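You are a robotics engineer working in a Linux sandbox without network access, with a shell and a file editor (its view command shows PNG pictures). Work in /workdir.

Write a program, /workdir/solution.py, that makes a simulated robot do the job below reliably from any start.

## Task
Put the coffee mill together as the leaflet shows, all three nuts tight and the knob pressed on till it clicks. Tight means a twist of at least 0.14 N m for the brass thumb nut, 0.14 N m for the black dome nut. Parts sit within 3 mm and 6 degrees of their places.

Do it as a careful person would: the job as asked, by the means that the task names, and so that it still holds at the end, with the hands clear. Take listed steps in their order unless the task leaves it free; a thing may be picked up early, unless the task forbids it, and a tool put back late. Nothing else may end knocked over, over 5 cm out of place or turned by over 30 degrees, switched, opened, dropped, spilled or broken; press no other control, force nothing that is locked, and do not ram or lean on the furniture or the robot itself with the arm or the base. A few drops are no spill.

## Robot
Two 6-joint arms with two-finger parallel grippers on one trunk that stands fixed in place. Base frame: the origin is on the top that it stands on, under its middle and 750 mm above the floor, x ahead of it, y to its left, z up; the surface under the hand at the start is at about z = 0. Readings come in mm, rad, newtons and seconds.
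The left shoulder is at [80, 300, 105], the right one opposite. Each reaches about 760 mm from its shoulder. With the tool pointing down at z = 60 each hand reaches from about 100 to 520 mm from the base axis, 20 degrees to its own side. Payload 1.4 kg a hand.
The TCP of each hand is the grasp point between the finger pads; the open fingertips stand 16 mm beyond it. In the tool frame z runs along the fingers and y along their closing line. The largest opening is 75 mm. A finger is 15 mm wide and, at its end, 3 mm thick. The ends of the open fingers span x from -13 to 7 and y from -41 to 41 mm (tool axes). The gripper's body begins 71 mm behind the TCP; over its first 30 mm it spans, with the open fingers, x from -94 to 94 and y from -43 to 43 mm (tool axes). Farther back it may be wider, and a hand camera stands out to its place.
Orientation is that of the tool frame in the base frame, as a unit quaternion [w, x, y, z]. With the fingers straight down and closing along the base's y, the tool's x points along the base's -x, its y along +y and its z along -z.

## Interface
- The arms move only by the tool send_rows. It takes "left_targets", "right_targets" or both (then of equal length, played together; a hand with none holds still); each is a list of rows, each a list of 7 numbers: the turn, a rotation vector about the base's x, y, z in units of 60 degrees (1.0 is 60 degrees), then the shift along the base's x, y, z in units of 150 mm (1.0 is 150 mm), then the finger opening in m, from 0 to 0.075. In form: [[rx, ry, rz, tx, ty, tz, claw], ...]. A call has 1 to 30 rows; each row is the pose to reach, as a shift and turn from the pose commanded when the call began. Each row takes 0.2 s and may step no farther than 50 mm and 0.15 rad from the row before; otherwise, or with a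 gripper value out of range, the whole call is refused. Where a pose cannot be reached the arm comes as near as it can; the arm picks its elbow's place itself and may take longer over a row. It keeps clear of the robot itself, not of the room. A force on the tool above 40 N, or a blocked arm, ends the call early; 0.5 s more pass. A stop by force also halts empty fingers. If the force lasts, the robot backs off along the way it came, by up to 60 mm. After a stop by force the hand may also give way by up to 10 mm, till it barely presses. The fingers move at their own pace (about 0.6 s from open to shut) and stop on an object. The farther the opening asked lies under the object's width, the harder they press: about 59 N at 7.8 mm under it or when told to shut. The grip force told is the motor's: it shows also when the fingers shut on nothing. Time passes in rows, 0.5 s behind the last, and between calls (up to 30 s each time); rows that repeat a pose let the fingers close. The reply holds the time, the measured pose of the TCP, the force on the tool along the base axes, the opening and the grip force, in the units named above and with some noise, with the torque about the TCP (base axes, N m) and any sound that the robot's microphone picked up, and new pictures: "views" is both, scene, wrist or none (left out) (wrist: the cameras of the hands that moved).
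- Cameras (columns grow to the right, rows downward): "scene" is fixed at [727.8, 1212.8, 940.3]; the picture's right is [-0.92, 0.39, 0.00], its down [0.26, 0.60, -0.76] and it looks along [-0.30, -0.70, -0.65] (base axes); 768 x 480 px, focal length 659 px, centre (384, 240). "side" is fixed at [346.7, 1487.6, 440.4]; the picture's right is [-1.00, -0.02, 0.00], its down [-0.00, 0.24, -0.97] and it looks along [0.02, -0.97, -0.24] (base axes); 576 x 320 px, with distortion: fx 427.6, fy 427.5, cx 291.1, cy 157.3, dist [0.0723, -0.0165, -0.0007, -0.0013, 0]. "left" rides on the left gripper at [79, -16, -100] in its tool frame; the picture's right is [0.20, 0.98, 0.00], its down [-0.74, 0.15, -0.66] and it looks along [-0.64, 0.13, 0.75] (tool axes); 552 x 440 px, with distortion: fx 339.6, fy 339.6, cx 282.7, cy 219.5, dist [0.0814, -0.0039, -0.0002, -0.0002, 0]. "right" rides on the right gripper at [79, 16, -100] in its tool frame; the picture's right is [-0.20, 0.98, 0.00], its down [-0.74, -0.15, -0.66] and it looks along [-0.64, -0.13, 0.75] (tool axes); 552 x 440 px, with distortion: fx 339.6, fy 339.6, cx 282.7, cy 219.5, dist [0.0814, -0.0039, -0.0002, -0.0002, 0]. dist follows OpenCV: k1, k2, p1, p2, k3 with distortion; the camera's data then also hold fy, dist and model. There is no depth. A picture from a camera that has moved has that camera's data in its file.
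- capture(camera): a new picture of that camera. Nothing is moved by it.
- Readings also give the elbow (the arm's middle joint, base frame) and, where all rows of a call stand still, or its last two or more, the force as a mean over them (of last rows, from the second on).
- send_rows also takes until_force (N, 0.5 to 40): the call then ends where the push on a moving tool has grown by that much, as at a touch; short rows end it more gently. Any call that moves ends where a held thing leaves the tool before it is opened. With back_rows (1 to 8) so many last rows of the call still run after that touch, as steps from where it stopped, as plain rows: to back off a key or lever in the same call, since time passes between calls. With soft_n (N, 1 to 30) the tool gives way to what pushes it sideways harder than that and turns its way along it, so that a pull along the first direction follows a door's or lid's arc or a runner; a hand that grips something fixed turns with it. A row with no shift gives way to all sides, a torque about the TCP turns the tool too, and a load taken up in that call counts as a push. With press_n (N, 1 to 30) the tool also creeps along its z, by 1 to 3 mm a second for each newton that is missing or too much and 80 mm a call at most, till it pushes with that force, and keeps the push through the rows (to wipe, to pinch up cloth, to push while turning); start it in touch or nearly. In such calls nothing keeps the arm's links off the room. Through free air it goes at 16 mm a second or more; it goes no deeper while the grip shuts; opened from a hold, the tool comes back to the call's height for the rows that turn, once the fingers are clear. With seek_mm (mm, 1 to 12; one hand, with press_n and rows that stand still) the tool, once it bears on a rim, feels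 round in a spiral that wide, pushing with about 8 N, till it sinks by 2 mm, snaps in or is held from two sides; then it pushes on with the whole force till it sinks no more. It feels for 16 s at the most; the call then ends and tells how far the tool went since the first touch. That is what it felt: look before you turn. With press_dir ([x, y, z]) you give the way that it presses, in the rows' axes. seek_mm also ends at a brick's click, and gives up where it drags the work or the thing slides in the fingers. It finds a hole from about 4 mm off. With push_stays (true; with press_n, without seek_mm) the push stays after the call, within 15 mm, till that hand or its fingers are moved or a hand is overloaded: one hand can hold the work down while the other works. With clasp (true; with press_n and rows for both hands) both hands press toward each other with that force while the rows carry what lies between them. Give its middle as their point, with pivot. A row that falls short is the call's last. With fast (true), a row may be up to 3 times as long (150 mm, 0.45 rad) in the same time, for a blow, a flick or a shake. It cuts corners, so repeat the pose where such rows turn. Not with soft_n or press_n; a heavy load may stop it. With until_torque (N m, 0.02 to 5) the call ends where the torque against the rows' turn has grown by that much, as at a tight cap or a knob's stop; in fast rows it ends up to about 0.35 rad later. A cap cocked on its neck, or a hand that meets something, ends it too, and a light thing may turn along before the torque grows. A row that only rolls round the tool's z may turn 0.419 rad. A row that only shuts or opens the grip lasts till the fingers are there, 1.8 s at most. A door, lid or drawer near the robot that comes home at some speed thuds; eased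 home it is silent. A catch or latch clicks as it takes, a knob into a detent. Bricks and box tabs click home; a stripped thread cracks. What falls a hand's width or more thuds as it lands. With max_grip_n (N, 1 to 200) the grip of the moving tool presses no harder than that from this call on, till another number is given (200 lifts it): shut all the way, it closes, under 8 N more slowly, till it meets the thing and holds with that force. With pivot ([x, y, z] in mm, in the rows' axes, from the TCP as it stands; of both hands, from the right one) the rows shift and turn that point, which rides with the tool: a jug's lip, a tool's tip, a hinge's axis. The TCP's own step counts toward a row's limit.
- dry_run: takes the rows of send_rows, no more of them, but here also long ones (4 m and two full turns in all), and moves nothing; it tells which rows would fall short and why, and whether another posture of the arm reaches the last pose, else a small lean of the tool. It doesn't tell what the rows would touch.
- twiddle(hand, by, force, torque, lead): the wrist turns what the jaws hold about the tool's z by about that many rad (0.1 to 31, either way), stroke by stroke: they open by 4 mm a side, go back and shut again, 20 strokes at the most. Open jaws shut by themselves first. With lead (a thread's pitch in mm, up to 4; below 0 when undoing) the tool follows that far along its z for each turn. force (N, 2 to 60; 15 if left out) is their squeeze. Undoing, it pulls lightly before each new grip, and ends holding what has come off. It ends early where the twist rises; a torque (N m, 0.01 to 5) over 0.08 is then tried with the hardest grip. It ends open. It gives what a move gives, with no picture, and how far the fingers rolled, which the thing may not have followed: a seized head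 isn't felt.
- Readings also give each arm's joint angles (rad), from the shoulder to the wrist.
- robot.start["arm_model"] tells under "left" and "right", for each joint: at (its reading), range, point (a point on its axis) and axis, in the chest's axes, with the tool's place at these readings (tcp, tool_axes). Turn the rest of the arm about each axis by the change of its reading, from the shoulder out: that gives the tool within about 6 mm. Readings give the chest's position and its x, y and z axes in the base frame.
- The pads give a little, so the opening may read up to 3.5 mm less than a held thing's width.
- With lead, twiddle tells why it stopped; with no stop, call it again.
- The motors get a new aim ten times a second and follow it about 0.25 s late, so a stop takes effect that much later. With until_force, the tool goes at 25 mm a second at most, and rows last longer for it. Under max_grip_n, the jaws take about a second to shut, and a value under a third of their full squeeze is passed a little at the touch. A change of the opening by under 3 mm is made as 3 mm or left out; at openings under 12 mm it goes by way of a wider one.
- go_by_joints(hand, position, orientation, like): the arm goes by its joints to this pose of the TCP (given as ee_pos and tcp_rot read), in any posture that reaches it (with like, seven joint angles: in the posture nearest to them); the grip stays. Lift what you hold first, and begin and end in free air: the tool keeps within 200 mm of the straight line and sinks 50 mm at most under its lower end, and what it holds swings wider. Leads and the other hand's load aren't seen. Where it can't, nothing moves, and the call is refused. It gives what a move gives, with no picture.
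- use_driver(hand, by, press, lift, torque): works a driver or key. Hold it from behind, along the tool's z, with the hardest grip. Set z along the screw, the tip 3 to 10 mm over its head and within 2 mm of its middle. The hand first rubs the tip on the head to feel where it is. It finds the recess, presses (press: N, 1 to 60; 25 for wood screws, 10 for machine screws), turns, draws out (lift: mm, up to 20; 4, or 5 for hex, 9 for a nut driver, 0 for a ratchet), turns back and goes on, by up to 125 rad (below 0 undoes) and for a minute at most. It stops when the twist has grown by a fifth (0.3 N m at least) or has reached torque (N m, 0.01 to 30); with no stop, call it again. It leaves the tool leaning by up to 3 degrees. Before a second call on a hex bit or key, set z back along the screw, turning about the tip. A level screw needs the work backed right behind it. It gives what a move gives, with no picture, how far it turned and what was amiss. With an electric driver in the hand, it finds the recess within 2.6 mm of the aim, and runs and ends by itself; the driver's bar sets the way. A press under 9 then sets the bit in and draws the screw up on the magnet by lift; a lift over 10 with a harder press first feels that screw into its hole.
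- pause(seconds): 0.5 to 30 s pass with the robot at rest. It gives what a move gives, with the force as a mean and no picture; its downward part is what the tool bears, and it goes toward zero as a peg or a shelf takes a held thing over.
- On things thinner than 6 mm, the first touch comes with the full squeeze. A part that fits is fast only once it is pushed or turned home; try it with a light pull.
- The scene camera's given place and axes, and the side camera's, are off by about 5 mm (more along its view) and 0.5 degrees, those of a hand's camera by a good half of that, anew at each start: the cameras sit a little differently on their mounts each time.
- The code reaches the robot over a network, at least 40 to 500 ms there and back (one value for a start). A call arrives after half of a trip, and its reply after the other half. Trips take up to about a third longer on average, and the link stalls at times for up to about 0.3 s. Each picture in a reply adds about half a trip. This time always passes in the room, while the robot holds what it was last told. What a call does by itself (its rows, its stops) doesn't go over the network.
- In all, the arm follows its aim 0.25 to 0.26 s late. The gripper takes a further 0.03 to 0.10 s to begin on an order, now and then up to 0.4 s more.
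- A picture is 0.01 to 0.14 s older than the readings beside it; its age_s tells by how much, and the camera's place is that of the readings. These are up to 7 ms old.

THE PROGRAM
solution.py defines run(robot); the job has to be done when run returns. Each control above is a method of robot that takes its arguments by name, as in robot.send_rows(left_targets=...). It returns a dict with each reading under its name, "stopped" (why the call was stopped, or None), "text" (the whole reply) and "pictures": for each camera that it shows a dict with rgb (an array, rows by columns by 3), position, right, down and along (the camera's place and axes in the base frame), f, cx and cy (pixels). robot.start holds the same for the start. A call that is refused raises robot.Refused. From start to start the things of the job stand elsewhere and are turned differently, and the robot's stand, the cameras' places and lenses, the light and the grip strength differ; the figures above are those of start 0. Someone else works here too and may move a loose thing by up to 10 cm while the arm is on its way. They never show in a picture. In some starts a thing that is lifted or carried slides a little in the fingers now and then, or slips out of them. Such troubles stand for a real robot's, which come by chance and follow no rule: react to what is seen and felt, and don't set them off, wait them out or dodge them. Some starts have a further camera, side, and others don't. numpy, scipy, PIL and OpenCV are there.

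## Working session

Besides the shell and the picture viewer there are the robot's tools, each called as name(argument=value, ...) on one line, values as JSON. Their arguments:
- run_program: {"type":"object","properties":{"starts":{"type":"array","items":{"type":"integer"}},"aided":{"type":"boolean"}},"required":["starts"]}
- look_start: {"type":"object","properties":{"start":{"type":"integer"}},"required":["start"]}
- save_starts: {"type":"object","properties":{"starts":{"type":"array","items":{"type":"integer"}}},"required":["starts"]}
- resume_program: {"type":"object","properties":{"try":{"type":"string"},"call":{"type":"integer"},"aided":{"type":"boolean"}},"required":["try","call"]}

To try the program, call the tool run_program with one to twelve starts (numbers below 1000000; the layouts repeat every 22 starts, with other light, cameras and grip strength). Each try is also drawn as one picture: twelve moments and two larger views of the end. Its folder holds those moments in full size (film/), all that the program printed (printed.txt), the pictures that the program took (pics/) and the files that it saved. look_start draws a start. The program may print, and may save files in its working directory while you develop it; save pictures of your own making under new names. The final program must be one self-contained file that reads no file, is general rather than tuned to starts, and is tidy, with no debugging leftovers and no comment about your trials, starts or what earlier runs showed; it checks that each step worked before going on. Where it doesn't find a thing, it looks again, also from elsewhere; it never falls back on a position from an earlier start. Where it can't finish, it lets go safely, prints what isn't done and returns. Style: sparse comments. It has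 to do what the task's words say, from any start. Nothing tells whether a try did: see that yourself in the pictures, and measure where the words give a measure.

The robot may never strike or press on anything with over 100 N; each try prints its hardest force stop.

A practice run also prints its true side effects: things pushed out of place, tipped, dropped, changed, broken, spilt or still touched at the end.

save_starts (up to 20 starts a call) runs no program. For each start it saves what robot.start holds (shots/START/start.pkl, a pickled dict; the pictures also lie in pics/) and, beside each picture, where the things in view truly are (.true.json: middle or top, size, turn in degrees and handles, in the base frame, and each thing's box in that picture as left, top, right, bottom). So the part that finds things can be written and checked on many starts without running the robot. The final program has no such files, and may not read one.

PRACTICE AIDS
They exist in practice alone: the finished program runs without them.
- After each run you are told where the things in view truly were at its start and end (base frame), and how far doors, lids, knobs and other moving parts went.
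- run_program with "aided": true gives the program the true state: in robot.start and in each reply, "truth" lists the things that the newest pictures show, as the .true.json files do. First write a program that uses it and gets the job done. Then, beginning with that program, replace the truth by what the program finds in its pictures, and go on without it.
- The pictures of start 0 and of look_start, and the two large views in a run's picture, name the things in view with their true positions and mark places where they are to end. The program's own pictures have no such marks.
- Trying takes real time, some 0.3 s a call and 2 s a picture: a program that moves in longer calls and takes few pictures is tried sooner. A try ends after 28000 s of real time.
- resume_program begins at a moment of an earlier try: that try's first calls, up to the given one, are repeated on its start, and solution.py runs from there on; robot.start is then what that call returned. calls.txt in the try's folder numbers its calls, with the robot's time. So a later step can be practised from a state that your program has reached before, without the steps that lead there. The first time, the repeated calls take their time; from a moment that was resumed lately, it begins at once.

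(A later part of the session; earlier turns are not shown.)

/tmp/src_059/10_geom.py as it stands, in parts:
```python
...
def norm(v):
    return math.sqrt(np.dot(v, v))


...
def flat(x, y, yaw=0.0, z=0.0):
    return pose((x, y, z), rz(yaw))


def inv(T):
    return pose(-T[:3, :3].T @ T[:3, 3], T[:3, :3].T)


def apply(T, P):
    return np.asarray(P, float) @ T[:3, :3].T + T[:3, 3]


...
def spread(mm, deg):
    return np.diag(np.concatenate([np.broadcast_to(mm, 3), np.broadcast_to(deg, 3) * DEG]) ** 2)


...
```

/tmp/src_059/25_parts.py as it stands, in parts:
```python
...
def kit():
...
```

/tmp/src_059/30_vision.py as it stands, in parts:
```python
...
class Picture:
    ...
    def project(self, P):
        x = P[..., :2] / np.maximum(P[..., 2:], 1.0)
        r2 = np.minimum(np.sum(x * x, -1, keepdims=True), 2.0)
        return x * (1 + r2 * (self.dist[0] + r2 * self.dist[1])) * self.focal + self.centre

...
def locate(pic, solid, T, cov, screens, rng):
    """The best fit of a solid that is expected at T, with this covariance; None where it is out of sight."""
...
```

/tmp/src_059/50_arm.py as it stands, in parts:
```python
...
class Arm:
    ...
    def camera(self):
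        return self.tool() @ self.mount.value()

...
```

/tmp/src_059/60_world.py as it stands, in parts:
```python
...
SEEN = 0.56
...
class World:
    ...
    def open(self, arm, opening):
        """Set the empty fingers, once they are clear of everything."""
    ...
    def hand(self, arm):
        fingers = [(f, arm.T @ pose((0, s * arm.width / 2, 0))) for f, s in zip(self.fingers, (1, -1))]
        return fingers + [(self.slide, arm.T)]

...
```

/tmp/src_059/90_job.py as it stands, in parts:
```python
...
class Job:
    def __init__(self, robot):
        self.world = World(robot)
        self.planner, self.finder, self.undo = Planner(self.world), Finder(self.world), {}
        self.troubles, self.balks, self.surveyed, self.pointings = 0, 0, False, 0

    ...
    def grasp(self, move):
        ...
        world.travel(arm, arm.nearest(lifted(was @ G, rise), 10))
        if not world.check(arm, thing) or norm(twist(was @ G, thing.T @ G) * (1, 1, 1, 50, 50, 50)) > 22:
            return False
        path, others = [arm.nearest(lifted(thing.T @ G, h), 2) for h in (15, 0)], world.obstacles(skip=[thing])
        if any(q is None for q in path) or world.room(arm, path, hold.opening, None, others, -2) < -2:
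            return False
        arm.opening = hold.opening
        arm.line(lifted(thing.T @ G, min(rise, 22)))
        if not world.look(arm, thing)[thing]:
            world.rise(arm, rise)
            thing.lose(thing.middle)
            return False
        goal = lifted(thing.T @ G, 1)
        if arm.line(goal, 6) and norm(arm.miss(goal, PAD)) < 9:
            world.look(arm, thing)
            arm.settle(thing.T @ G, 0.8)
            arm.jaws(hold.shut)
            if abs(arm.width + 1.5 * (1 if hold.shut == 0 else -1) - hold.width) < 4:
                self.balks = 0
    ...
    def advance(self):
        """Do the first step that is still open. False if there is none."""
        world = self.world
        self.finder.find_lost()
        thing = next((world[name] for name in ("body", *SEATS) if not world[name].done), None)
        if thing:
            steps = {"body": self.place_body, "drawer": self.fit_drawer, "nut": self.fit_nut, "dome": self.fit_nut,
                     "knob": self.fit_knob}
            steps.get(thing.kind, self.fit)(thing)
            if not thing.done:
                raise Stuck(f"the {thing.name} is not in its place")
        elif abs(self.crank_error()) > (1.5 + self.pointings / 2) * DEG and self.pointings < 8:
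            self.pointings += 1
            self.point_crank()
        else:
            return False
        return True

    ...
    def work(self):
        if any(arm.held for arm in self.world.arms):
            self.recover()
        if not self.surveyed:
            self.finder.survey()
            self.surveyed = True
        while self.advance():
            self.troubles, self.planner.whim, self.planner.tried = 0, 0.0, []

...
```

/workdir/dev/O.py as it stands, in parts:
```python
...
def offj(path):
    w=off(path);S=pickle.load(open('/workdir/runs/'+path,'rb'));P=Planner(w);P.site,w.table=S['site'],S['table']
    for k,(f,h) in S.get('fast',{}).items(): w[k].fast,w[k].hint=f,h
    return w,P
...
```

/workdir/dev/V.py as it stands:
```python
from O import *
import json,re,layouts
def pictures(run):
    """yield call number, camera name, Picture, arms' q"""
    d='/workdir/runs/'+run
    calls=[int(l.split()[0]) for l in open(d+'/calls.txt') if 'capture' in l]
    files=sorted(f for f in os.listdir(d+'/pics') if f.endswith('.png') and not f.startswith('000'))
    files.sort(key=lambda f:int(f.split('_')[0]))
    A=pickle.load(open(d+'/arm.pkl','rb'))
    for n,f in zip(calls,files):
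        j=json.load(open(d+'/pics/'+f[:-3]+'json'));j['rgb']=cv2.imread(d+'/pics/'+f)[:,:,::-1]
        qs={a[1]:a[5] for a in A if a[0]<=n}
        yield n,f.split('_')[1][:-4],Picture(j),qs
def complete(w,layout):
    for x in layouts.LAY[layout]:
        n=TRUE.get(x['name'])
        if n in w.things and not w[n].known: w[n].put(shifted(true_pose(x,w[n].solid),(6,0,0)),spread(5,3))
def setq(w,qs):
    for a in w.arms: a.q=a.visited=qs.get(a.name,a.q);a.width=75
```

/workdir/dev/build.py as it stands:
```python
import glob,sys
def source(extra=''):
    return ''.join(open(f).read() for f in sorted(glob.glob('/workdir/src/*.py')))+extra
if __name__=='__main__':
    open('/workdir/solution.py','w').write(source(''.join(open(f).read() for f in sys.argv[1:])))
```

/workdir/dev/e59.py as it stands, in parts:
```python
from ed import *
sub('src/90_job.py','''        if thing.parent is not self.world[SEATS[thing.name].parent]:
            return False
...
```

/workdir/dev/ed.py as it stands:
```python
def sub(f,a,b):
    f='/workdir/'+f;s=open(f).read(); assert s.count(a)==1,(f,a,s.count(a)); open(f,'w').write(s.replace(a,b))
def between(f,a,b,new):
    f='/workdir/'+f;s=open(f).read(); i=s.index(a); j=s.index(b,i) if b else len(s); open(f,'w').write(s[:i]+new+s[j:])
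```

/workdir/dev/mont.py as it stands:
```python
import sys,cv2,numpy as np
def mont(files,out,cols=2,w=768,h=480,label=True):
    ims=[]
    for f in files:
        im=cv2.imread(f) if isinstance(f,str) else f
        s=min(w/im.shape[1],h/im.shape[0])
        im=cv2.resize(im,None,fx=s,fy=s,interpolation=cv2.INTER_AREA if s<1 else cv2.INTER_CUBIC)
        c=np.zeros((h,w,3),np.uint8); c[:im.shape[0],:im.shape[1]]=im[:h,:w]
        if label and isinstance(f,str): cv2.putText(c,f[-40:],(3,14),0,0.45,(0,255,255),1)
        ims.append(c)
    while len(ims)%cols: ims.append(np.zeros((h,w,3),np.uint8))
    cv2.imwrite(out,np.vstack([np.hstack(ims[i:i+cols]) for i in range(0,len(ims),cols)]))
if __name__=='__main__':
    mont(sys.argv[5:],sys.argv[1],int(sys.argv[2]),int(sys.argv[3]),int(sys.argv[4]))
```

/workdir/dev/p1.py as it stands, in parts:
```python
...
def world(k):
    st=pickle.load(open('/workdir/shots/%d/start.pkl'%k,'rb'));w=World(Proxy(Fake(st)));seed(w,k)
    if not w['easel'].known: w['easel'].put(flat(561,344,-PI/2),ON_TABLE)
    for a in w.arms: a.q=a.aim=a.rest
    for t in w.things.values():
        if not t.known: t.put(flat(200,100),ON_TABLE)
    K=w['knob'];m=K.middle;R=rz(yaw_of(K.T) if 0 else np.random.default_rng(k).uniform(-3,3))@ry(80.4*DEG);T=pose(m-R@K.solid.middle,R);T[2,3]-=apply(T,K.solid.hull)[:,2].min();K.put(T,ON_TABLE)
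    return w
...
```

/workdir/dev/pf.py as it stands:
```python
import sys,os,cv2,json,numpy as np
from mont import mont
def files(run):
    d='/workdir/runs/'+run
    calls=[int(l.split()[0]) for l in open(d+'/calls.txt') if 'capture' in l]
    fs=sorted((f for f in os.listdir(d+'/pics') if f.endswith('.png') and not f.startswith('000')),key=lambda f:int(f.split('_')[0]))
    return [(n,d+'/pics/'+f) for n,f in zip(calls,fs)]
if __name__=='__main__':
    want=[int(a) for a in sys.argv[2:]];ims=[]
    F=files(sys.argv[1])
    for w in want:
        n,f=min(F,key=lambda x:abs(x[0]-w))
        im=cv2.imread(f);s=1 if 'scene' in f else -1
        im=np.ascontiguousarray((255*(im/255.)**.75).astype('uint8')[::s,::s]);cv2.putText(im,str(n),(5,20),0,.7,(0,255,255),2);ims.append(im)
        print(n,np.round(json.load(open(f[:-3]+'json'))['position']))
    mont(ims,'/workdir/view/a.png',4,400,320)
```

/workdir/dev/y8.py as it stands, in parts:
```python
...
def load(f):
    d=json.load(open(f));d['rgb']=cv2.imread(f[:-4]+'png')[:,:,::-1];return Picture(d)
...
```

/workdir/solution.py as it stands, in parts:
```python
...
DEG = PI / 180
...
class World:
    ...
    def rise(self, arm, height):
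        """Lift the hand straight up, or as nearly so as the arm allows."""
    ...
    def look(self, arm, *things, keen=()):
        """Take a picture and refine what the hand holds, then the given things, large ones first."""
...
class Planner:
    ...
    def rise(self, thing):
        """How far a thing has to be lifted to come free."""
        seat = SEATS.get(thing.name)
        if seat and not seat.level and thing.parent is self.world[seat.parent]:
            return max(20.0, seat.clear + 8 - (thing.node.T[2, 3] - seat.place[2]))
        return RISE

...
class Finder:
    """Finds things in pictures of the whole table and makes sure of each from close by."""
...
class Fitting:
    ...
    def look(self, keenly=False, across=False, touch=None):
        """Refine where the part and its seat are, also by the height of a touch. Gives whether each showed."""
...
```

View /workdir/view/a.png

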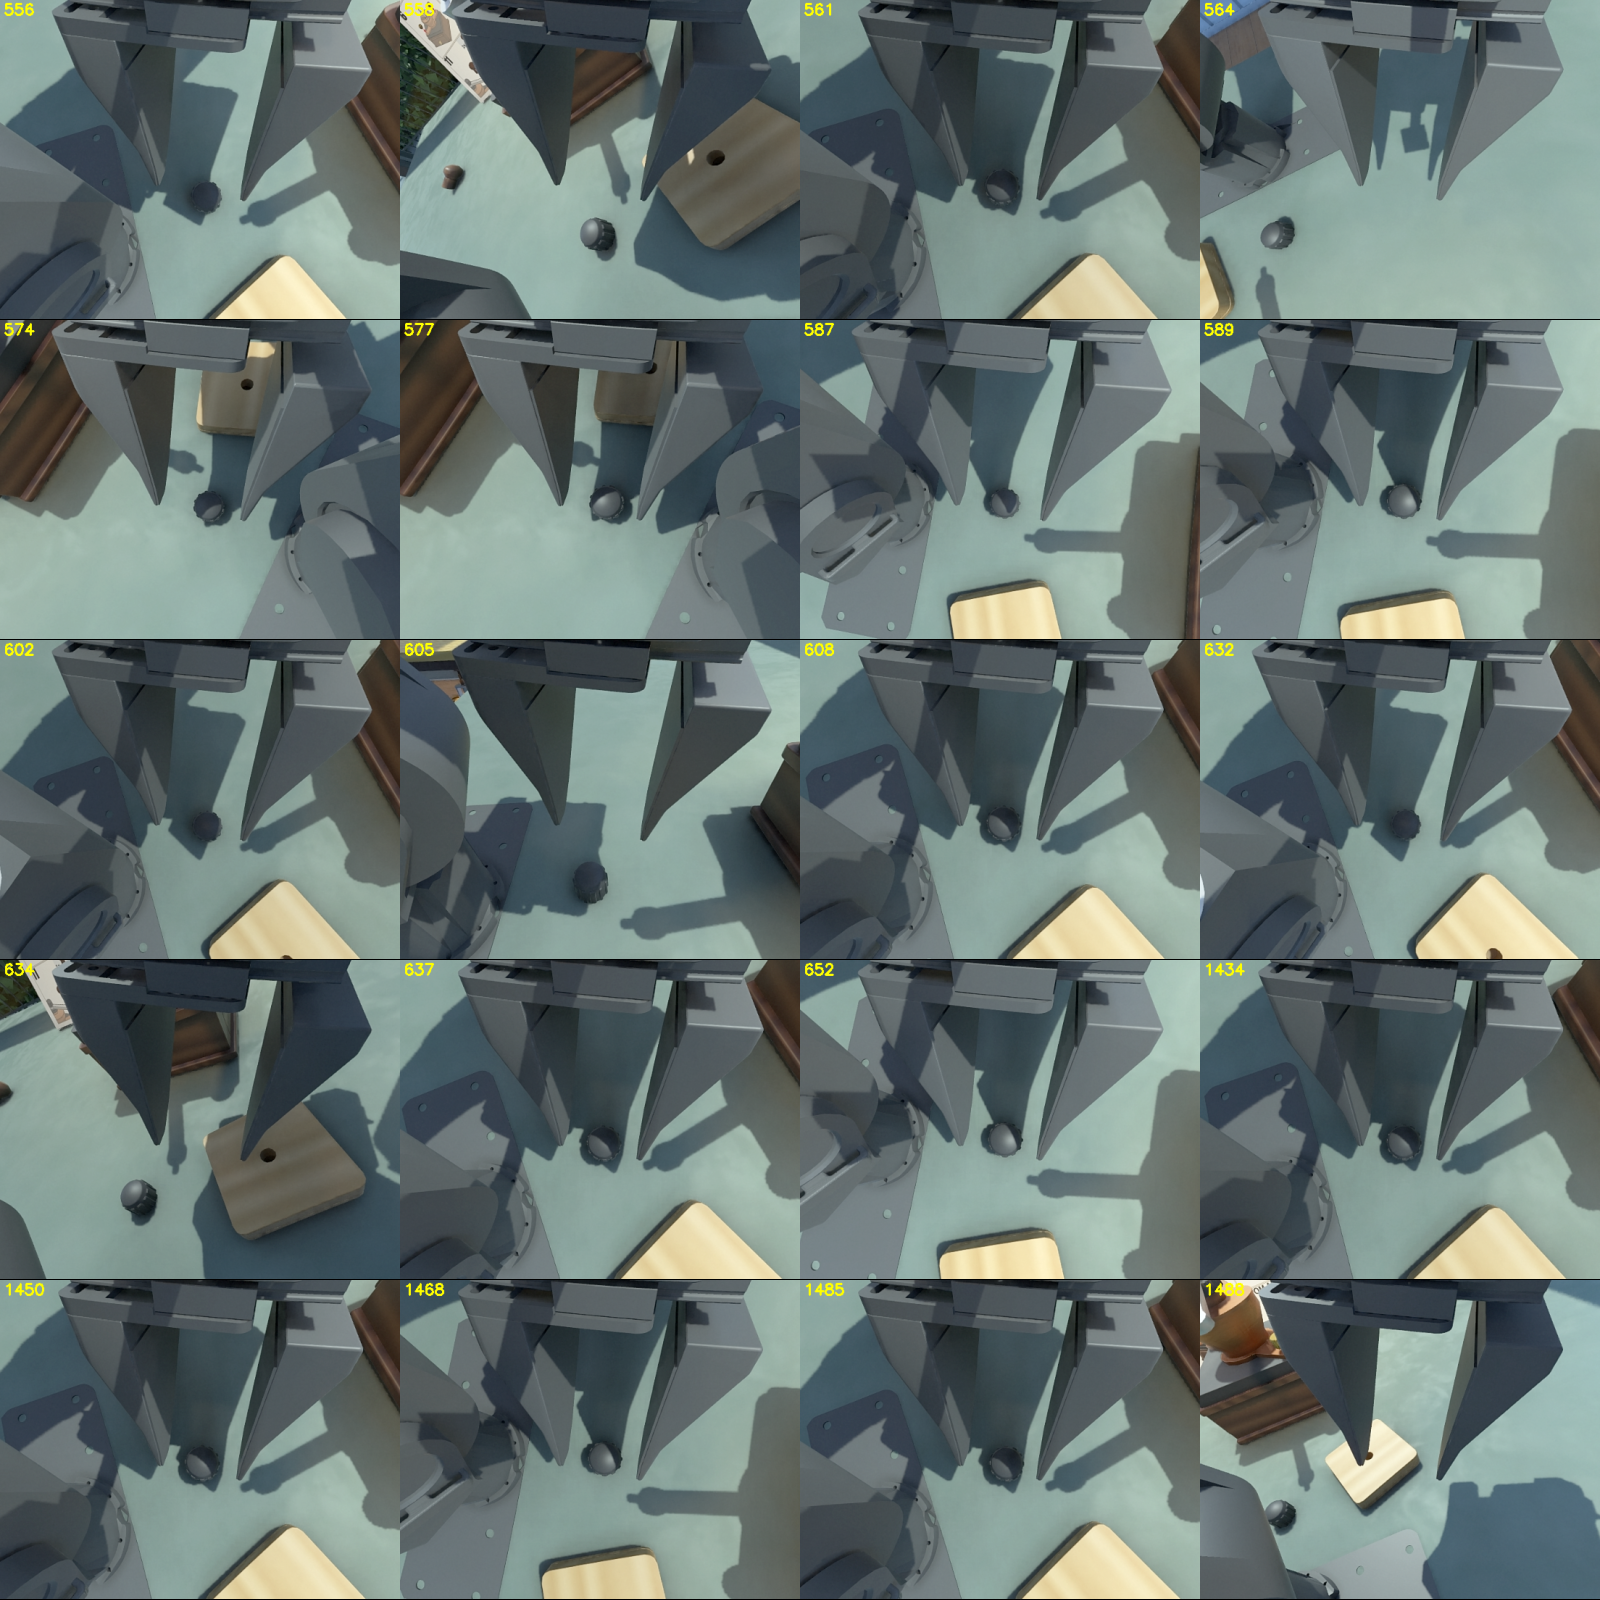

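```bash
cd /workdir/dev; cat > t60.py <<'E'
from V import *
from pf import files
S=kit();d=S['dome'];rng=np.random.default_rng(0)
print('needed',round(SEEN*d.crisp,2))
F=dict(files('059_start375'))
PX={561:(200,187),577:(208,184),589:(201,180),608:(200,183),637:(202,183),652:(201,180),1434:(202,183),1468:(202,180),558:(197,234),634:(139,238)}
for n,(u,v) in PX.items():
    f=F[n];j=json.load(open(f[:-3]+'json'));j['rgb']=cv2.imread(f)[:,:,::-1];pic=Picture(j)
    want=np.array([552-u*552/400,440-v*552/400])
    g=np.array([(x,y,10) for x in np.arange(110,190,.5) for y in np.arange(275,355,.5)])
    p=g[np.argmin(np.linalg.norm(pic.project(apply(inv(pic.given),g))-want,axis=1))]
    fit=locate(pic,d,inv(pic.given)@flat(p[0],p[1],0),spread((2,2,5),2),(),rng)
    print(n,fit and round(fit.score,2))
E
timeout 200 python t60.py
```

```text
needed 0.56
561 0.55
577 0.64
589 0.66
608 0.59
637 0.69
652 0.63
1434 0.61
1468 0.62
558 0.75
634 0.71
```

```bash
cd /workdir; sed -n '/^class Outline/,$p' src/30_vision.py; sed -n '/^class Arm/,/def play/p' src/50_arm.py
```

```text
class Outline:
    """The visible edge points of a solid that lies at pose T in a picture's camera axes."""

    def __init__(self, pic, solid, T, screens=(), most=500):
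        k, rim = solid.outline(inv(T)[:3, 3])
        self.pic, self.P, self.T = pic, solid.P[k], solid.T[k]
        uv, _, scale = self.place(T)
        weight = solid.length[k] * scale * np.where(rim, 1.0, 0.6)
        self.whole = weight.sum()
        C = apply(T, self.P)
        keep = np.flatnonzero(pic.within(uv) & (C[:, 2] > 20) & (scale > 0.15 * pic.focal[0] / C[:, 2]))
        for other, at, grow in screens:
            back = inv(at)
            keep = keep[~other.hides(apply(back, C[keep]), back[:3, 3], grow)]
        skip = max(1, -(-len(keep) // most))
        keep = keep[::skip]
        self.index, self.P, self.T, self.weight = k[keep], self.P[keep], self.T[keep], weight[keep] * skip
        self.shown = self.weight.sum()

    def place(self, T):
        C = apply(T, self.P)
        uv = self.pic.project(C)
        along = (self.pic.project(C + 0.1 * self.T @ T[:3, :3].T) - uv) * 10
        return uv, unit(along)[:, ::-1] * [1, -1], np.linalg.norm(along, axis=1)

    def slide(self, T, reach, slack):
        """How well the outline meets edges for every shift of up to `reach` pixels."""
        uv, normal, _ = self.place(T)
        maps = self.pic.edge_maps(slack)
        bins = np.round(np.arctan2(normal[:, 1], normal[:, 0]) * 12 / PI).astype(int) % 12
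        n, (w, h) = 2 * reach + 1, self.pic.size
        score = np.zeros((n, n), np.float32)
        for (u, v), b, weight in zip(np.round(uv).astype(int) - reach, bins, self.weight):
            u0, v0, u1, v1 = max(u, 0), max(v, 0), min(u + n, w), min(v + n, h)
            if u1 > u0 and v1 > v0:
                score[v0 - v:v1 - v, u0 - u:u1 - u] += maps[b, v0:v1, u0:u1] * np.float32(weight)
        return score / max(127 * self.shown, 1e-6)

    def edges_near(self, uv, normal, reach):
        """Offsets and strengths of the edges that cross each point's normal."""
        s = np.arange(-reach - 1, reach + 1.01, 0.5)
        side = normal[:, ::-1] * [1, -1]
        lines = [self.pic.sample(self.pic.tone, (uv + side * t)[:, None] + normal[:, None] * s[:, None])
                 for t in (-1.5, 0, 1.5)]
        line = sum(lines) / 3
        g = np.sqrt(np.mean((line[:, 2:] - line[:, :-2]) ** 2, 2))
        askew = np.sqrt(np.mean((lines[2] - lines[0]) ** 2, 2))[:, 2:-2] / 3
        a, b, c = g[:, :-2], g[:, 1:-1], g[:, 2:]
        peak = (b >= a) & (b > c)
        offset = s[2:-2] + 0.25 * (a - c) / np.minimum(a - 2 * b + c, -1e-9) * peak
        return offset, peak * b ** 2 / (b ** 2 + FAINT ** 2) * np.exp(-(askew / (0.45 * b + 0.004)) ** 2)

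    def equations(self, T, width):
        """Jacobian, offsets and weights of the points against their best edges."""
        uv, normal, _ = self.place(T)
        offset, strength = self.edges_near(uv, normal, math.ceil(2.5 * width))
        liking = strength * np.exp(-0.5 * (offset / width) ** 2)
        best = liking.argmax(1)[:, None]
        offset, liking = (np.take_along_axis(a, best, 1)[:, 0] for a in (offset, liking))
        C = apply(T, self.P)
        g = np.stack([np.sum((self.pic.project(C + 0.05 * a) - uv) * normal, 1) * 20 for a in T[:3, :3].T], 1)
        return np.hstack([g, np.cross(self.P, g)]), offset, liking


class Fit:
    """A solid's pose in camera axes, refined on the edges from a start pose under a prior."""

    def __init__(self, pic, solid, start, prior, cov, screens=(), widths=(4, 2.5, 1.5, 1.0)):
        self.solid, self.focal = solid, pic.focal[0]
        self.T, self.score, self.shown, self.part, self.info = start, 0.0, 0.0, 0.0, np.zeros((6, 6))
        self.surprise = 0.0
        stiff = np.linalg.inv(cov)
        for n, width in enumerate(widths):
            if n % 2 == 0:
                self.outline = line = Outline(pic, solid, self.T, screens)
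                if len(line.P) < 6:
                    return
            for _ in range(3):
                J, offset, liking = line.equations(self.T, width)
                w = line.weight * liking / (liking + 0.15) / (12 * (0.4 * width) ** 2)
                self.info, pull = J.T @ (J * w[:, None]), J.T @ (w * offset)
                d = np.linalg.solve(self.info + stiff, pull + stiff @ twist(self.T, prior))
                self.T, self.pull = step(self.T, d), pull - self.info @ d
        self.score = float(line.weight @ liking / line.shown)
        self.shown, self.part = line.shown, min(1.0, line.shown / line.whole)
        d = twist(prior, self.T)
        self.surprise = float(d @ stiff @ d)

    def blunted(self):
        """The fit's information and pull, allowing for the flaws of model and lens."""
        centre, shape = self.outline.P.mean(0), np.cov(self.outline.P.T)
        middle = apply(self.T, centre)
        far, ray, rough = norm(middle), self.T[:3, :3].T @ unit(middle), self.solid.rough
        sizes, axes = np.linalg.eigh(np.trace(shape) * np.eye(3) - shape)
        sizes = 2 * np.sqrt(np.abs(sizes)) + 1
        flaws = 0.002 + (0.15 + 0.2 * far / self.focal) / sizes * np.sqrt(sizes[1] / sizes) + rough / 4 * DEG
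        cov = spread(0.08 + 0.25 * far / self.focal + rough, 0)
        cov[:3, :3] += np.outer(ray, ray) * (far * flaws[1]) ** 2
        cov[3:, 3:] = axes * flaws ** 2 @ axes.T
        cov = about(centre, cov)
        cov[5, 5] += 1e3 * (self.solid.turns == 0)
        soften = np.linalg.inv(np.eye(6) + self.info @ cov)
        info = soften @ self.info
        return (info + info.T) / 2, soften @ self.pull


def peaks(score, count, apart=3):
    top = score >= cv2.dilate(score, np.ones((2 * apart + 1,) * 2))
    v, u = np.nonzero(top)
    order = np.argsort(-score[v, u])[:count]
    return [(score[v[i], u[i]], vec(u[i], v[i]) - len(score) // 2) for i in order]


def locate(pic, solid, T, cov, screens, rng):
    """The best fit of a solid that is expected at T, with this covariance; None where it is out of sight."""
    middle = apply(T, solid.middle)
    if middle[2] < 20:
        return None
    screens = [(other, at, grow) for other, at, grow in screens if overlaps(solid, T, other, at)]
    line = Outline(pic, solid, T, screens, 200)
    if len(line.P) < 8 or line.shown < 0.12 * line.whole:
        return None
    P = line.P[::max(1, len(line.P) // 20)]
    uv = pic.project(apply(T, P))
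    J = np.stack([(pic.project(apply(step(T, 1e-3 * a), P)) - uv) * 1e3 for a in np.eye(6)], 2)
    H = J.mean(0)
    S = H @ cov @ H.T + np.eye(2)
    gain = cov @ H.T @ np.linalg.inv(S)
    rest = cov - gain @ H @ cov
    blur = math.sqrt(np.einsum("nij,jk,nik->", J, rest, J) / len(P))
    reach = min(70, math.ceil(3 * math.sqrt(np.linalg.eigvalsh(S)[1])))
    values, axes = np.linalg.eigh(rest)
    starts = []
    for k in range(min(24, 1 + int(max(blur - 2, 0) ** 2))):
        d = axes @ (np.sqrt(np.maximum(values, 0)) * rng.normal(size=6)) * (k > 0)
        line = Outline(pic, solid, step(T, d), screens, 150) if k else line
        for score, shift in peaks(line.slide(step(T, d), reach, 1 if blur < 1.5 else 2), 3):
            starts.append((score - 0.006 * shift @ np.linalg.solve(S, shift), step(T, d + gain @ shift)))
    starts.sort(key=lambda s: -s[0])
    starts = [T] + [start for score, start in starts[:4] if score > 0.7 * starts[0][0]]
    widths = (4, 2.5, 1.5, 1.0) if blur > 1.5 else (2.5, 1.5, 1.2, 1.0)
    fits = [f for f in (Fit(pic, solid, start, T, cov, screens, widths) for start in starts) if f.shown]
    return max(fits, key=lambda f: f.score - 0.004 * f.surprise, default=None)


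def overlaps(solid, T, other, at):
    a, b = apply(T, solid.middle), apply(at, other.middle)
    if norm(b) - other.radius > norm(a) + solid.radius:
        return False
    span = sum(math.asin(min(1, r / norm(c))) if r < norm(c) else PI for r, c in ((solid.radius, a), (other.radius, b)))
    return math.acos(min(1, max(-1, unit(a) @ unit(b)))) < span


class Arm:
    """One arm. Joint values q are as read; poses are where the tool truly is believed to be."""

    def __init__(self, robot, name, belief):
        self.robot, self.name, self.belief = robot, name, belief
        self.side = 1 if name == "left" else -1
        start = robot.start
        model = start["arm_model"][name]
        self.base = pose(np.add(start["chest position"], [*model["point"][0][:2], 0]).round())
        self.lo, self.hi = np.sort([self.from_readings(v) for v in np.transpose(model["range"])], 0)
        self.lo[2] = CROOK + 0.12
        self.errors = [belief.add(spread(mm, deg)) for mm, deg in (
            ((7, 7, 3), (0.5, 0.8, 1.3)), ((4, 1, 2), (0.3, 1.3, 0.3)), (2, (0.3, 1.3, 0.3)),
            ((3, 1, 2), (0.3, 2.2, 0.3)), (1.5, (2.2, 0.3, 0.3)), (1, (0.3, 0.3, 2.2)), ((1.5, 1.5, 3), 0.3))]
        self.sag = belief.add(spread(vec(0.25, 0.6, 0.5) * DEG, (0.5, 0.6, 0.6)))
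        self.wander = belief.add(WANDER)
        self.read(start)
        self.aim, self.bias, self.visited, self.opening = self.q, np.zeros(6), self.q, OPEN
        self.held, self.held_width, self.load, self.heard = None, 0.0, 0.0, ""
        self.rest = self.usual_rest = RAISED + vec(1.1 if name == "left" else -0.5, 0, 0, 0, 0, 0)
        mount = inv(self.forward(self.q)) @ Picture(start["pictures"][name]).given
        self.mount = belief.add(spread((1.9, 1.9, 3.5), 0.35), mount)

    def from_readings(self, j):
        return vec(-self.side * j[0], j[1], j[3], j[4], self.side * (j[5] - PI / 2), self.side * j[6])

    def read(self, reply):
        q = self.from_readings(reply[self.name + "_joint angles"])
        J = self.jacobian(q)[:3]
        miss = np.subtract(reply[self.name + "_ee_pos"], self.forward(q)[:3, 3])
        self.q = q + J.T @ np.linalg.solve(J @ J.T + 1e4 * np.eye(3), miss)
        self.width, self.squeeze = reply[self.name + "_width"], reply[self.name + "_grip_force"]
        self.force = np.array(reply.get(self.name + "_mean force", reply[self.name + "_force"]))
        self.torque = np.array(reply[self.name + "_torque"])

    def frames(self, q, corrected=False):
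        T, out = self.base, []
        bend = np.zeros((7, 3))
        if corrected:
            for (link, axis, share), size in zip(sag_terms(q), self.sag.total):
                bend[link, axis] += share * size
        for k, link in enumerate(links(q) + [np.eye(4)]):
            if corrected:
                T = T @ self.errors[k].T @ pose(R=rot(bend[k])) if k < 5 else T @ self.errors[k].T
            out.append(T)
            T = T @ link
        return out

    def forward(self, q):
        return self.frames(q)[-1]

    def jacobian(self, q, point=None):
        frames = np.array(self.frames(q))
        axes = frames[range(6), :3, (2, 1, 1, 1, 0, 2)]
        point = frames[-1, :3, 3] if point is None else point
        return np.vstack([np.cross(axes, point - frames[:6, :3, 3]).T, axes.T])

    def backward(self, T):
        """Joint values of the flawless arm for a pose, or for an array of poses."""
        M = T[..., :3, :3] * (-1, 1, -1)
        x, y, z = np.moveaxis(T[..., :3, 3] + M @ (44, 0, 166.3) - self.base[:3, 3], -1, 0)
        swing = np.arctan2(y, x)
        c, s = np.cos(swing)[..., None], np.sin(swing)[..., None]
        ahead, across = c * M[..., 0, :] + s * M[..., 1, :], c * M[..., 1, :] - s * M[..., 0, :]
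        lean = np.arctan2(ahead[..., 2], M[..., 2, 2])
        x, z = np.hypot(x, y) - 20 + 74 * np.sin(lean), z + 74 * np.cos(lean)
        far = np.clip(np.hypot(x, z), 60, UPPER + FORE - 1e-3)
        shoulder = np.arctan2(x, z) - np.arccos((UPPER ** 2 + far ** 2 - FORE ** 2) / (2 * UPPER * far))
        elbow = PI + CROOK - np.arccos((UPPER ** 2 + FORE ** 2 - far ** 2) / (2 * UPPER * FORE))
        return np.stack([swing, shoulder, elbow, lean + PI - shoulder - elbow,
                         -np.arcsin(np.clip(across[..., 2], -1, 1)), np.arctan2(across[..., 0], across[..., 1])], -1)

    def leeway(self, q):
        """How far the joints are from their limits, and the wrist from passing over the base."""
        fore = q[..., 1] + q[..., 2]
        out = UPPER * np.sin(q[..., 1]) + FORE * np.sin(fore - CROOK) + 74 * np.sin(fore + q[..., 3])
        return np.minimum(np.minimum(q - self.lo, self.hi - q).min(-1), (out - 20) / 250)

    def strain(self, q):
        """How awkward a posture is; infinite near the joints' limits."""
        leeway = self.leeway(q)
        cost = 0.15 * q[..., 5] ** 2 + 0.6 * q[..., 4] ** 2 + 0.04 / np.maximum(leeway, 0.01)
        return np.where(leeway > 0.04, cost, np.inf)

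    def place(self, q):
        return self.frames(q, True)[-1] @ self.wander.T

    def solve(self, T, margin=0.02):
        """The joint values that bring the tool to T, or None."""
        guess = T
        for n in range(3):
            q = self.backward(guess)
            if self.leeway(q) < margin - (0.2, 0.02, 0)[n]:
                return None
            if n < 2:
                guess = T @ inv(self.place(q)) @ self.forward(q)
        return q

    def nearest(self, T, within=6.0):
        """The joint values that bring the tool to T, or else within so many mm of it; or None."""
        q, limits = self.solve(T, 0.005), (self.lo + 0.006, self.hi - 0.006)
        if q is not None:
            return q
        best = least_squares(lambda v: twist(self.place(v), T) * (1, 1, 1, 80, 80, 80),
                             np.clip(self.backward(T), *limits), bounds=limits, max_nfev=15)
        return best.x if norm(best.fun) < within else None

    def tool(self):
        moved = norm((self.q - self.visited) * LEVER)
        self.belief.fade(self.wander, math.exp(-moved / 700), WANDER)
        self.visited = self.q
        frames = self.frames(self.q, True)
        U, back = Uncertain(frames[-1]), inv(frames[-1])
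        for node, T in zip(self.errors, frames):
            U.J[:, node.at] = adjoint(back @ T)
        for k, (link, axis, share) in enumerate(sag_terms(self.q)):
            U.J[:, self.sag.at.start + k] = share * U.J[:, self.errors[link].at.start + 3 + axis]
        return U @ self.wander.value()

    def camera(self):
        return self.tool() @ self.mount.value()

    @property
    def T(self):
        return self.place(self.q)

    def rows(self, aims, openings=None):
        rows, origin, turn = [], self.forward(self.aim), np.zeros(3)
        for q, opening in zip(aims, openings or [self.opening] * len(aims)):
            T = self.forward(q)
            w, shift = rotvec(T[:3, :3] @ origin[:3, :3].T), (T[:3, 3] - origin[:3, 3]) / 150
            turn = min((w + 2 * PI * k * unit(w) for k in (0, -1, 1)), key=lambda v: norm(v - turn))
            rows.append([*map(float, turn / (60 * DEG)), *map(float, shift), opening / 1000])
        return {self.name + "_targets": rows}

    def allowed(self, path, opening):
        """Whether the robot's own check lets the arm through these joint values, coming from above."""
        top = RAISED + path[0] * (1, 0, 0, 0, 0, 1)
        lead_in = [*np.linspace(self.aim, top, 6)[1:], *np.linspace(top, path[0], 5)[1:-1]]
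        aims = lead_in + [q + self.lead(q) for a, b in zip(path[:1] + path, path) for q in ((a + b) / 2, b)]
        text = self.robot.dry_run(**self.rows(aims, [min(opening + 8, OPEN)] * len(aims)))["text"]
        short = re.search(r"short: row ([\d, ]+)", text)
        return "no clear posture" not in text and (not short or int(short[1].split(",")[-1]) <= len(lead_in))

    def send(self, aims, openings=None, **options):
        """Play joint aims as rows. False if the call ended early."""
        aims = [np.clip(q, self.lo + 0.004, self.hi - 0.004) for q in aims]
        reply = self.robot.send_rows(**self.rows(aims, openings), **options)
        self.read(reply)
        self.aim, self.opening = aims[-1], openings[-1] if openings else self.opening
        self.heard += reply["text"]
        whole = not reply["stopped"] and "out of reach" not in reply["text"]
        if not whole:
            self.anchor(self.q + self.lead(self.q))
        if self.held and not self.holds:
            raise Stuck(f"the {self.held.name} slipped out of the fingers")
        return whole

    @property
    def holds(self):
        return bool(self.held) and abs(self.width - self.held_width) < min(5, 0.6 * self.held_width)

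    def anchor(self, q):
        """Go to joint values by an absolute command, so that the aim is known exactly."""
        q = np.clip(q, self.lo + 0.01, self.hi - 0.01)
        T = self.forward(q)
        like = [-self.side * q[0], q[1], 0, q[2], q[3], self.side * q[4] + PI / 2, self.side * q[5]]
        turn = np.roll(Rotation.from_matrix(T[:3, :3]).as_quat(), 1)
        try:
            self.read(self.robot.go_by_joints(hand=self.name, position=T[:3, 3].tolist(), orientation=turn.tolist(),
                                              like=[float(v) for v in like]))
            self.aim = q
        except self.robot.Refused:
            self.aim = self.q

    def play(self, aims, pace=40.0, **options):
```

```bash
cd /workdir/dev; cat > t60.py <<'E'
from V import *
from pf import files
w,P=offj('058_start364/ck_body.pkl');arm=w.left
d=w['dome'].solid;rng=np.random.default_rng(0);arm.width=41.4
scr=[(s,inv(arm.camera().T)@T,.6) for s,T in w.hand(arm)]
F=dict(files('059_start375'))
PX={556:(204,198),561:(200,187),574:(208,187),577:(208,184),587:(201,182),589:(201,180),602:(206,188),608:(200,183),637:(202,183),652:(201,180),1434:(202,183),1468:(202,180),558:(197,234),634:(139,238),564:(78,233)}
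for n,(u,v) in PX.items():
    f=F[n];j=json.load(open(f[:-3]+'json'));j['rgb']=cv2.imread(f)[:,:,::-1];pic=Picture(j)
    want=np.array([552-u*552/400,440-v*552/400])
    g=np.array([(x,y,10) for x in np.arange(110,190,.5) for y in np.arange(275,355,.5)])
    p=g[np.argmin(np.linalg.norm(pic.project(apply(inv(pic.given),g))-want,axis=1))]
    T=inv(pic.given)@flat(p[0],p[1],0);o=[]
    for cov,s in ((spread((2,2,8),2),()),(spread((2,2,8),2),scr),(spread((3,3,.5),.5),scr)):
        fit=locate(pic,d,T,cov,s,rng)
        o.append(fit and (round(float(fit.score),2),round(float(fit.part),2),np.round((pic.given@fit.T)[:3,3]).tolist()))
    print(n,*o)
E
timeout 200 python t60.py
```

```text
556 (0.59, 0.95, [154.0, 307.0, -0.0]) (0.59, 0.95, [154.0, 307.0, -0.0]) (0.57, 1.0, [154.0, 307.0, -0.0])
561 (0.55, 1.0, [156.0, 309.0, -6.0]) (0.55, 1.0, [156.0, 309.0, -6.0]) (0.51, 1.0, [156.0, 307.0, 0.0])
574 (0.65, 0.99, [154.0, 320.0, -4.0]) (0.65, 0.99, [154.0, 320.0, -4.0]) (0.58, 0.99, [152.0, 320.0, -0.0])
577 (0.74, 0.98, [155.0, 318.0, -17.0]) (0.74, 0.98, [155.0, 318.0, -17.0]) (0.62, 0.98, [153.0, 319.0, 0.0])
587 (0.61, 0.95, [155.0, 306.0, -9.0]) (0.61, 0.95, [155.0, 306.0, -9.0]) (0.49, 0.99, [156.0, 306.0, -0.0])
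589 (0.79, 0.96, [153.0, 306.0, -22.0]) (0.79, 0.96, [153.0, 306.0, -22.0]) (0.5, 1.0, [155.0, 306.0, 0.0])
602 (0.58, 0.96, [155.0, 307.0, 2.0]) (0.58, 0.96, [155.0, 307.0, 2.0]) (0.59, 0.95, [154.0, 307.0, 0.0])
608 (0.59, 1.0, [157.0, 309.0, -9.0]) (0.59, 1.0, [157.0, 309.0, -9.0]) (0.57, 0.95, [157.0, 308.0, -0.0])
637 (0.69, 1.0, [154.0, 310.0, -16.0]) (0.69, 1.0, [154.0, 310.0, -16.0]) (0.56, 1.0, [156.0, 308.0, -0.0])
652 (0.66, 0.95, [157.0, 306.0, -15.0]) (0.66, 0.95, [157.0, 306.0, -15.0]) (0.5, 1.0, [156.0, 306.0, -0.0])
1434 (0.69, 1.0, [155.0, 308.0, -12.0]) (0.69, 1.0, [155.0, 308.0, -12.0]) (0.6, 0.99, [156.0, 307.0, -0.0])
1468 (0.62, 0.99, [157.0, 306.0, -12.0]) (0.62, 0.99, [157.0, 306.0, -12.0]) (0.52, 1.0, [158.0, 306.0, -0.0])
558 (0.76, 1.0, [158.0, 320.0, 9.0]) (0.76, 1.0, [158.0, 320.0, 9.0]) (0.46, 1.0, [160.0, 326.0, 1.0])
634 (0.72, 1.0, [153.0, 319.0, 8.0]) (0.72, 1.0, [153.0, 319.0, 8.0]) (0.45, 1.0, [155.0, 325.0, 2.0])
564 (0.71, 1.0, [161.0, 299.0, 8.0]) (0.71, 1.0, [161.0, 299.0, 8.0]) (0.51, 1.0, [158.0, 293.0, 1.0])
```

```bash
cd /workdir; cat > dev/e60.py <<'E'
from ed import *
sub('src/90_job.py','''        if not world.look(arm, thing)[thing]:
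            world.rise(arm, rise)
''','''        if not world.look(arm, thing)[thing] and all(norm(thing.middle - spot) > 20 for spot in self.unclear):
            self.unclear.append(thing.middle)  # if it is found here again, it merely shows badly from this side
            world.rise(arm, rise)
''')
sub('src/90_job.py','self.planner, self.finder, self.undo = Planner(self.world), Finder(self.world), {}',
 'self.planner, self.finder, self.undo, self.unclear = Planner(self.world), Finder(self.world), {}, []')
sub('src/90_job.py','self.troubles, self.planner.whim, self.planner.tried = 0, 0.0, []',
 'self.troubles, self.unclear, self.planner.whim, self.planner.tried = 0, [], 0.0, []')
sub('src/90_job.py','(1.5 + self.pointings / 2) * DEG','(0.8 + 0.3 * self.pointings) * DEG')
E
PYTHONPATH=dev python dev/e60.py; diff -r /tmp/src_059 src; python dev/build.py; python -c "import solution; print('ok')"; awk 'length>120' solution.py | wc -l; cp solution.py /tmp/final_060.py; grep -n "#" solution.py | grep -v -- "-----" | cut -c1-150; for d in runs/058_*; do echo -n "$(grep -c 'point_crank' $d/log.txt) "; done
```

```text
diff -r /tmp/src_059/90_job.py src/90_job.py
11c11
<         self.planner, self.finder, self.undo = Planner(self.world), Finder(self.world), {}
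---
>         self.planner, self.finder, self.undo, self.unclear = Planner(self.world), Finder(self.world), {}, []
30c30,31
<         if not world.look(arm, thing)[thing]:
---
>         if not world.look(arm, thing)[thing] and all(norm(thing.middle - spot) > 20 for spot in self.unclear):
>             self.unclear.append(thing.middle)  # if it is found here again, it merely shows badly from this side
409c410
<         elif abs(self.crank_error()) > (1.5 + self.pointings / 2) * DEG and self.pointings < 8:
---
>         elif abs(self.crank_error()) > (0.8 + 0.3 * self.pointings) * DEG and self.pointings < 8:
432c433
<             self.troubles, self.planner.whim, self.planner.tried = 0, 0.0, []
---
>             self.troubles, self.unclear, self.planner.whim, self.planner.tried = 0, [], 0.0, []
ok
0
1486:TINTS = {  # how much greener, warmer and brighter than the table round it a thing looks
1825:            fine &= T[..., 2, 0] < 0.15  # the camera has to see under the knob
2727:            self.unclear.append(thing.middle)  # if it is found here again, it merely shows badly from this side
0 0 0 0 0 0 0 1 0 0 0 0 
```

```bash
cd /workdir; for d in runs/052_* runs/058_*; do echo -n "$(basename $d | cut -c10-): "; grep -E "== CK (knob|end)" $d/log.txt | awk '{printf "%s ", $5}'; echo -n "| "; done; echo; sed -n '/== CK knob/,$p' runs/058_start371/log.txt | grep -v "^   see.* s0" | grep -v "^  #" | cut -c1-170 | head -20
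```

```text
352: 703 703 | 353: 743 743 | 354: 1157 1177 1177 | 355: | 356: 695 714 714 | 357: | 358: 745 745 | 359: 658 658 | 360: 688 688 | 361: 818 842 860 860 | 362: 764 764 | 363: 711 731 731 | 364: 721 721 | 365: 727 727 | 366: 696 696 | 367: 1163 1163 | 368: 688 688 | 369: 734 734 | 370: | 371: 877 896 896 | 372: 723 723 | 373: 793 793 | 376: 759 759 | 379: 719 719 | 
== CK knob call 877 t 1952.0 real 4463
  point_crank -1.2006107919529723
== CK end call 896 t 1979.6 real 4514
== CK end call 896 t 1979.6 real 4514
crank error -1.2006107919529723
```

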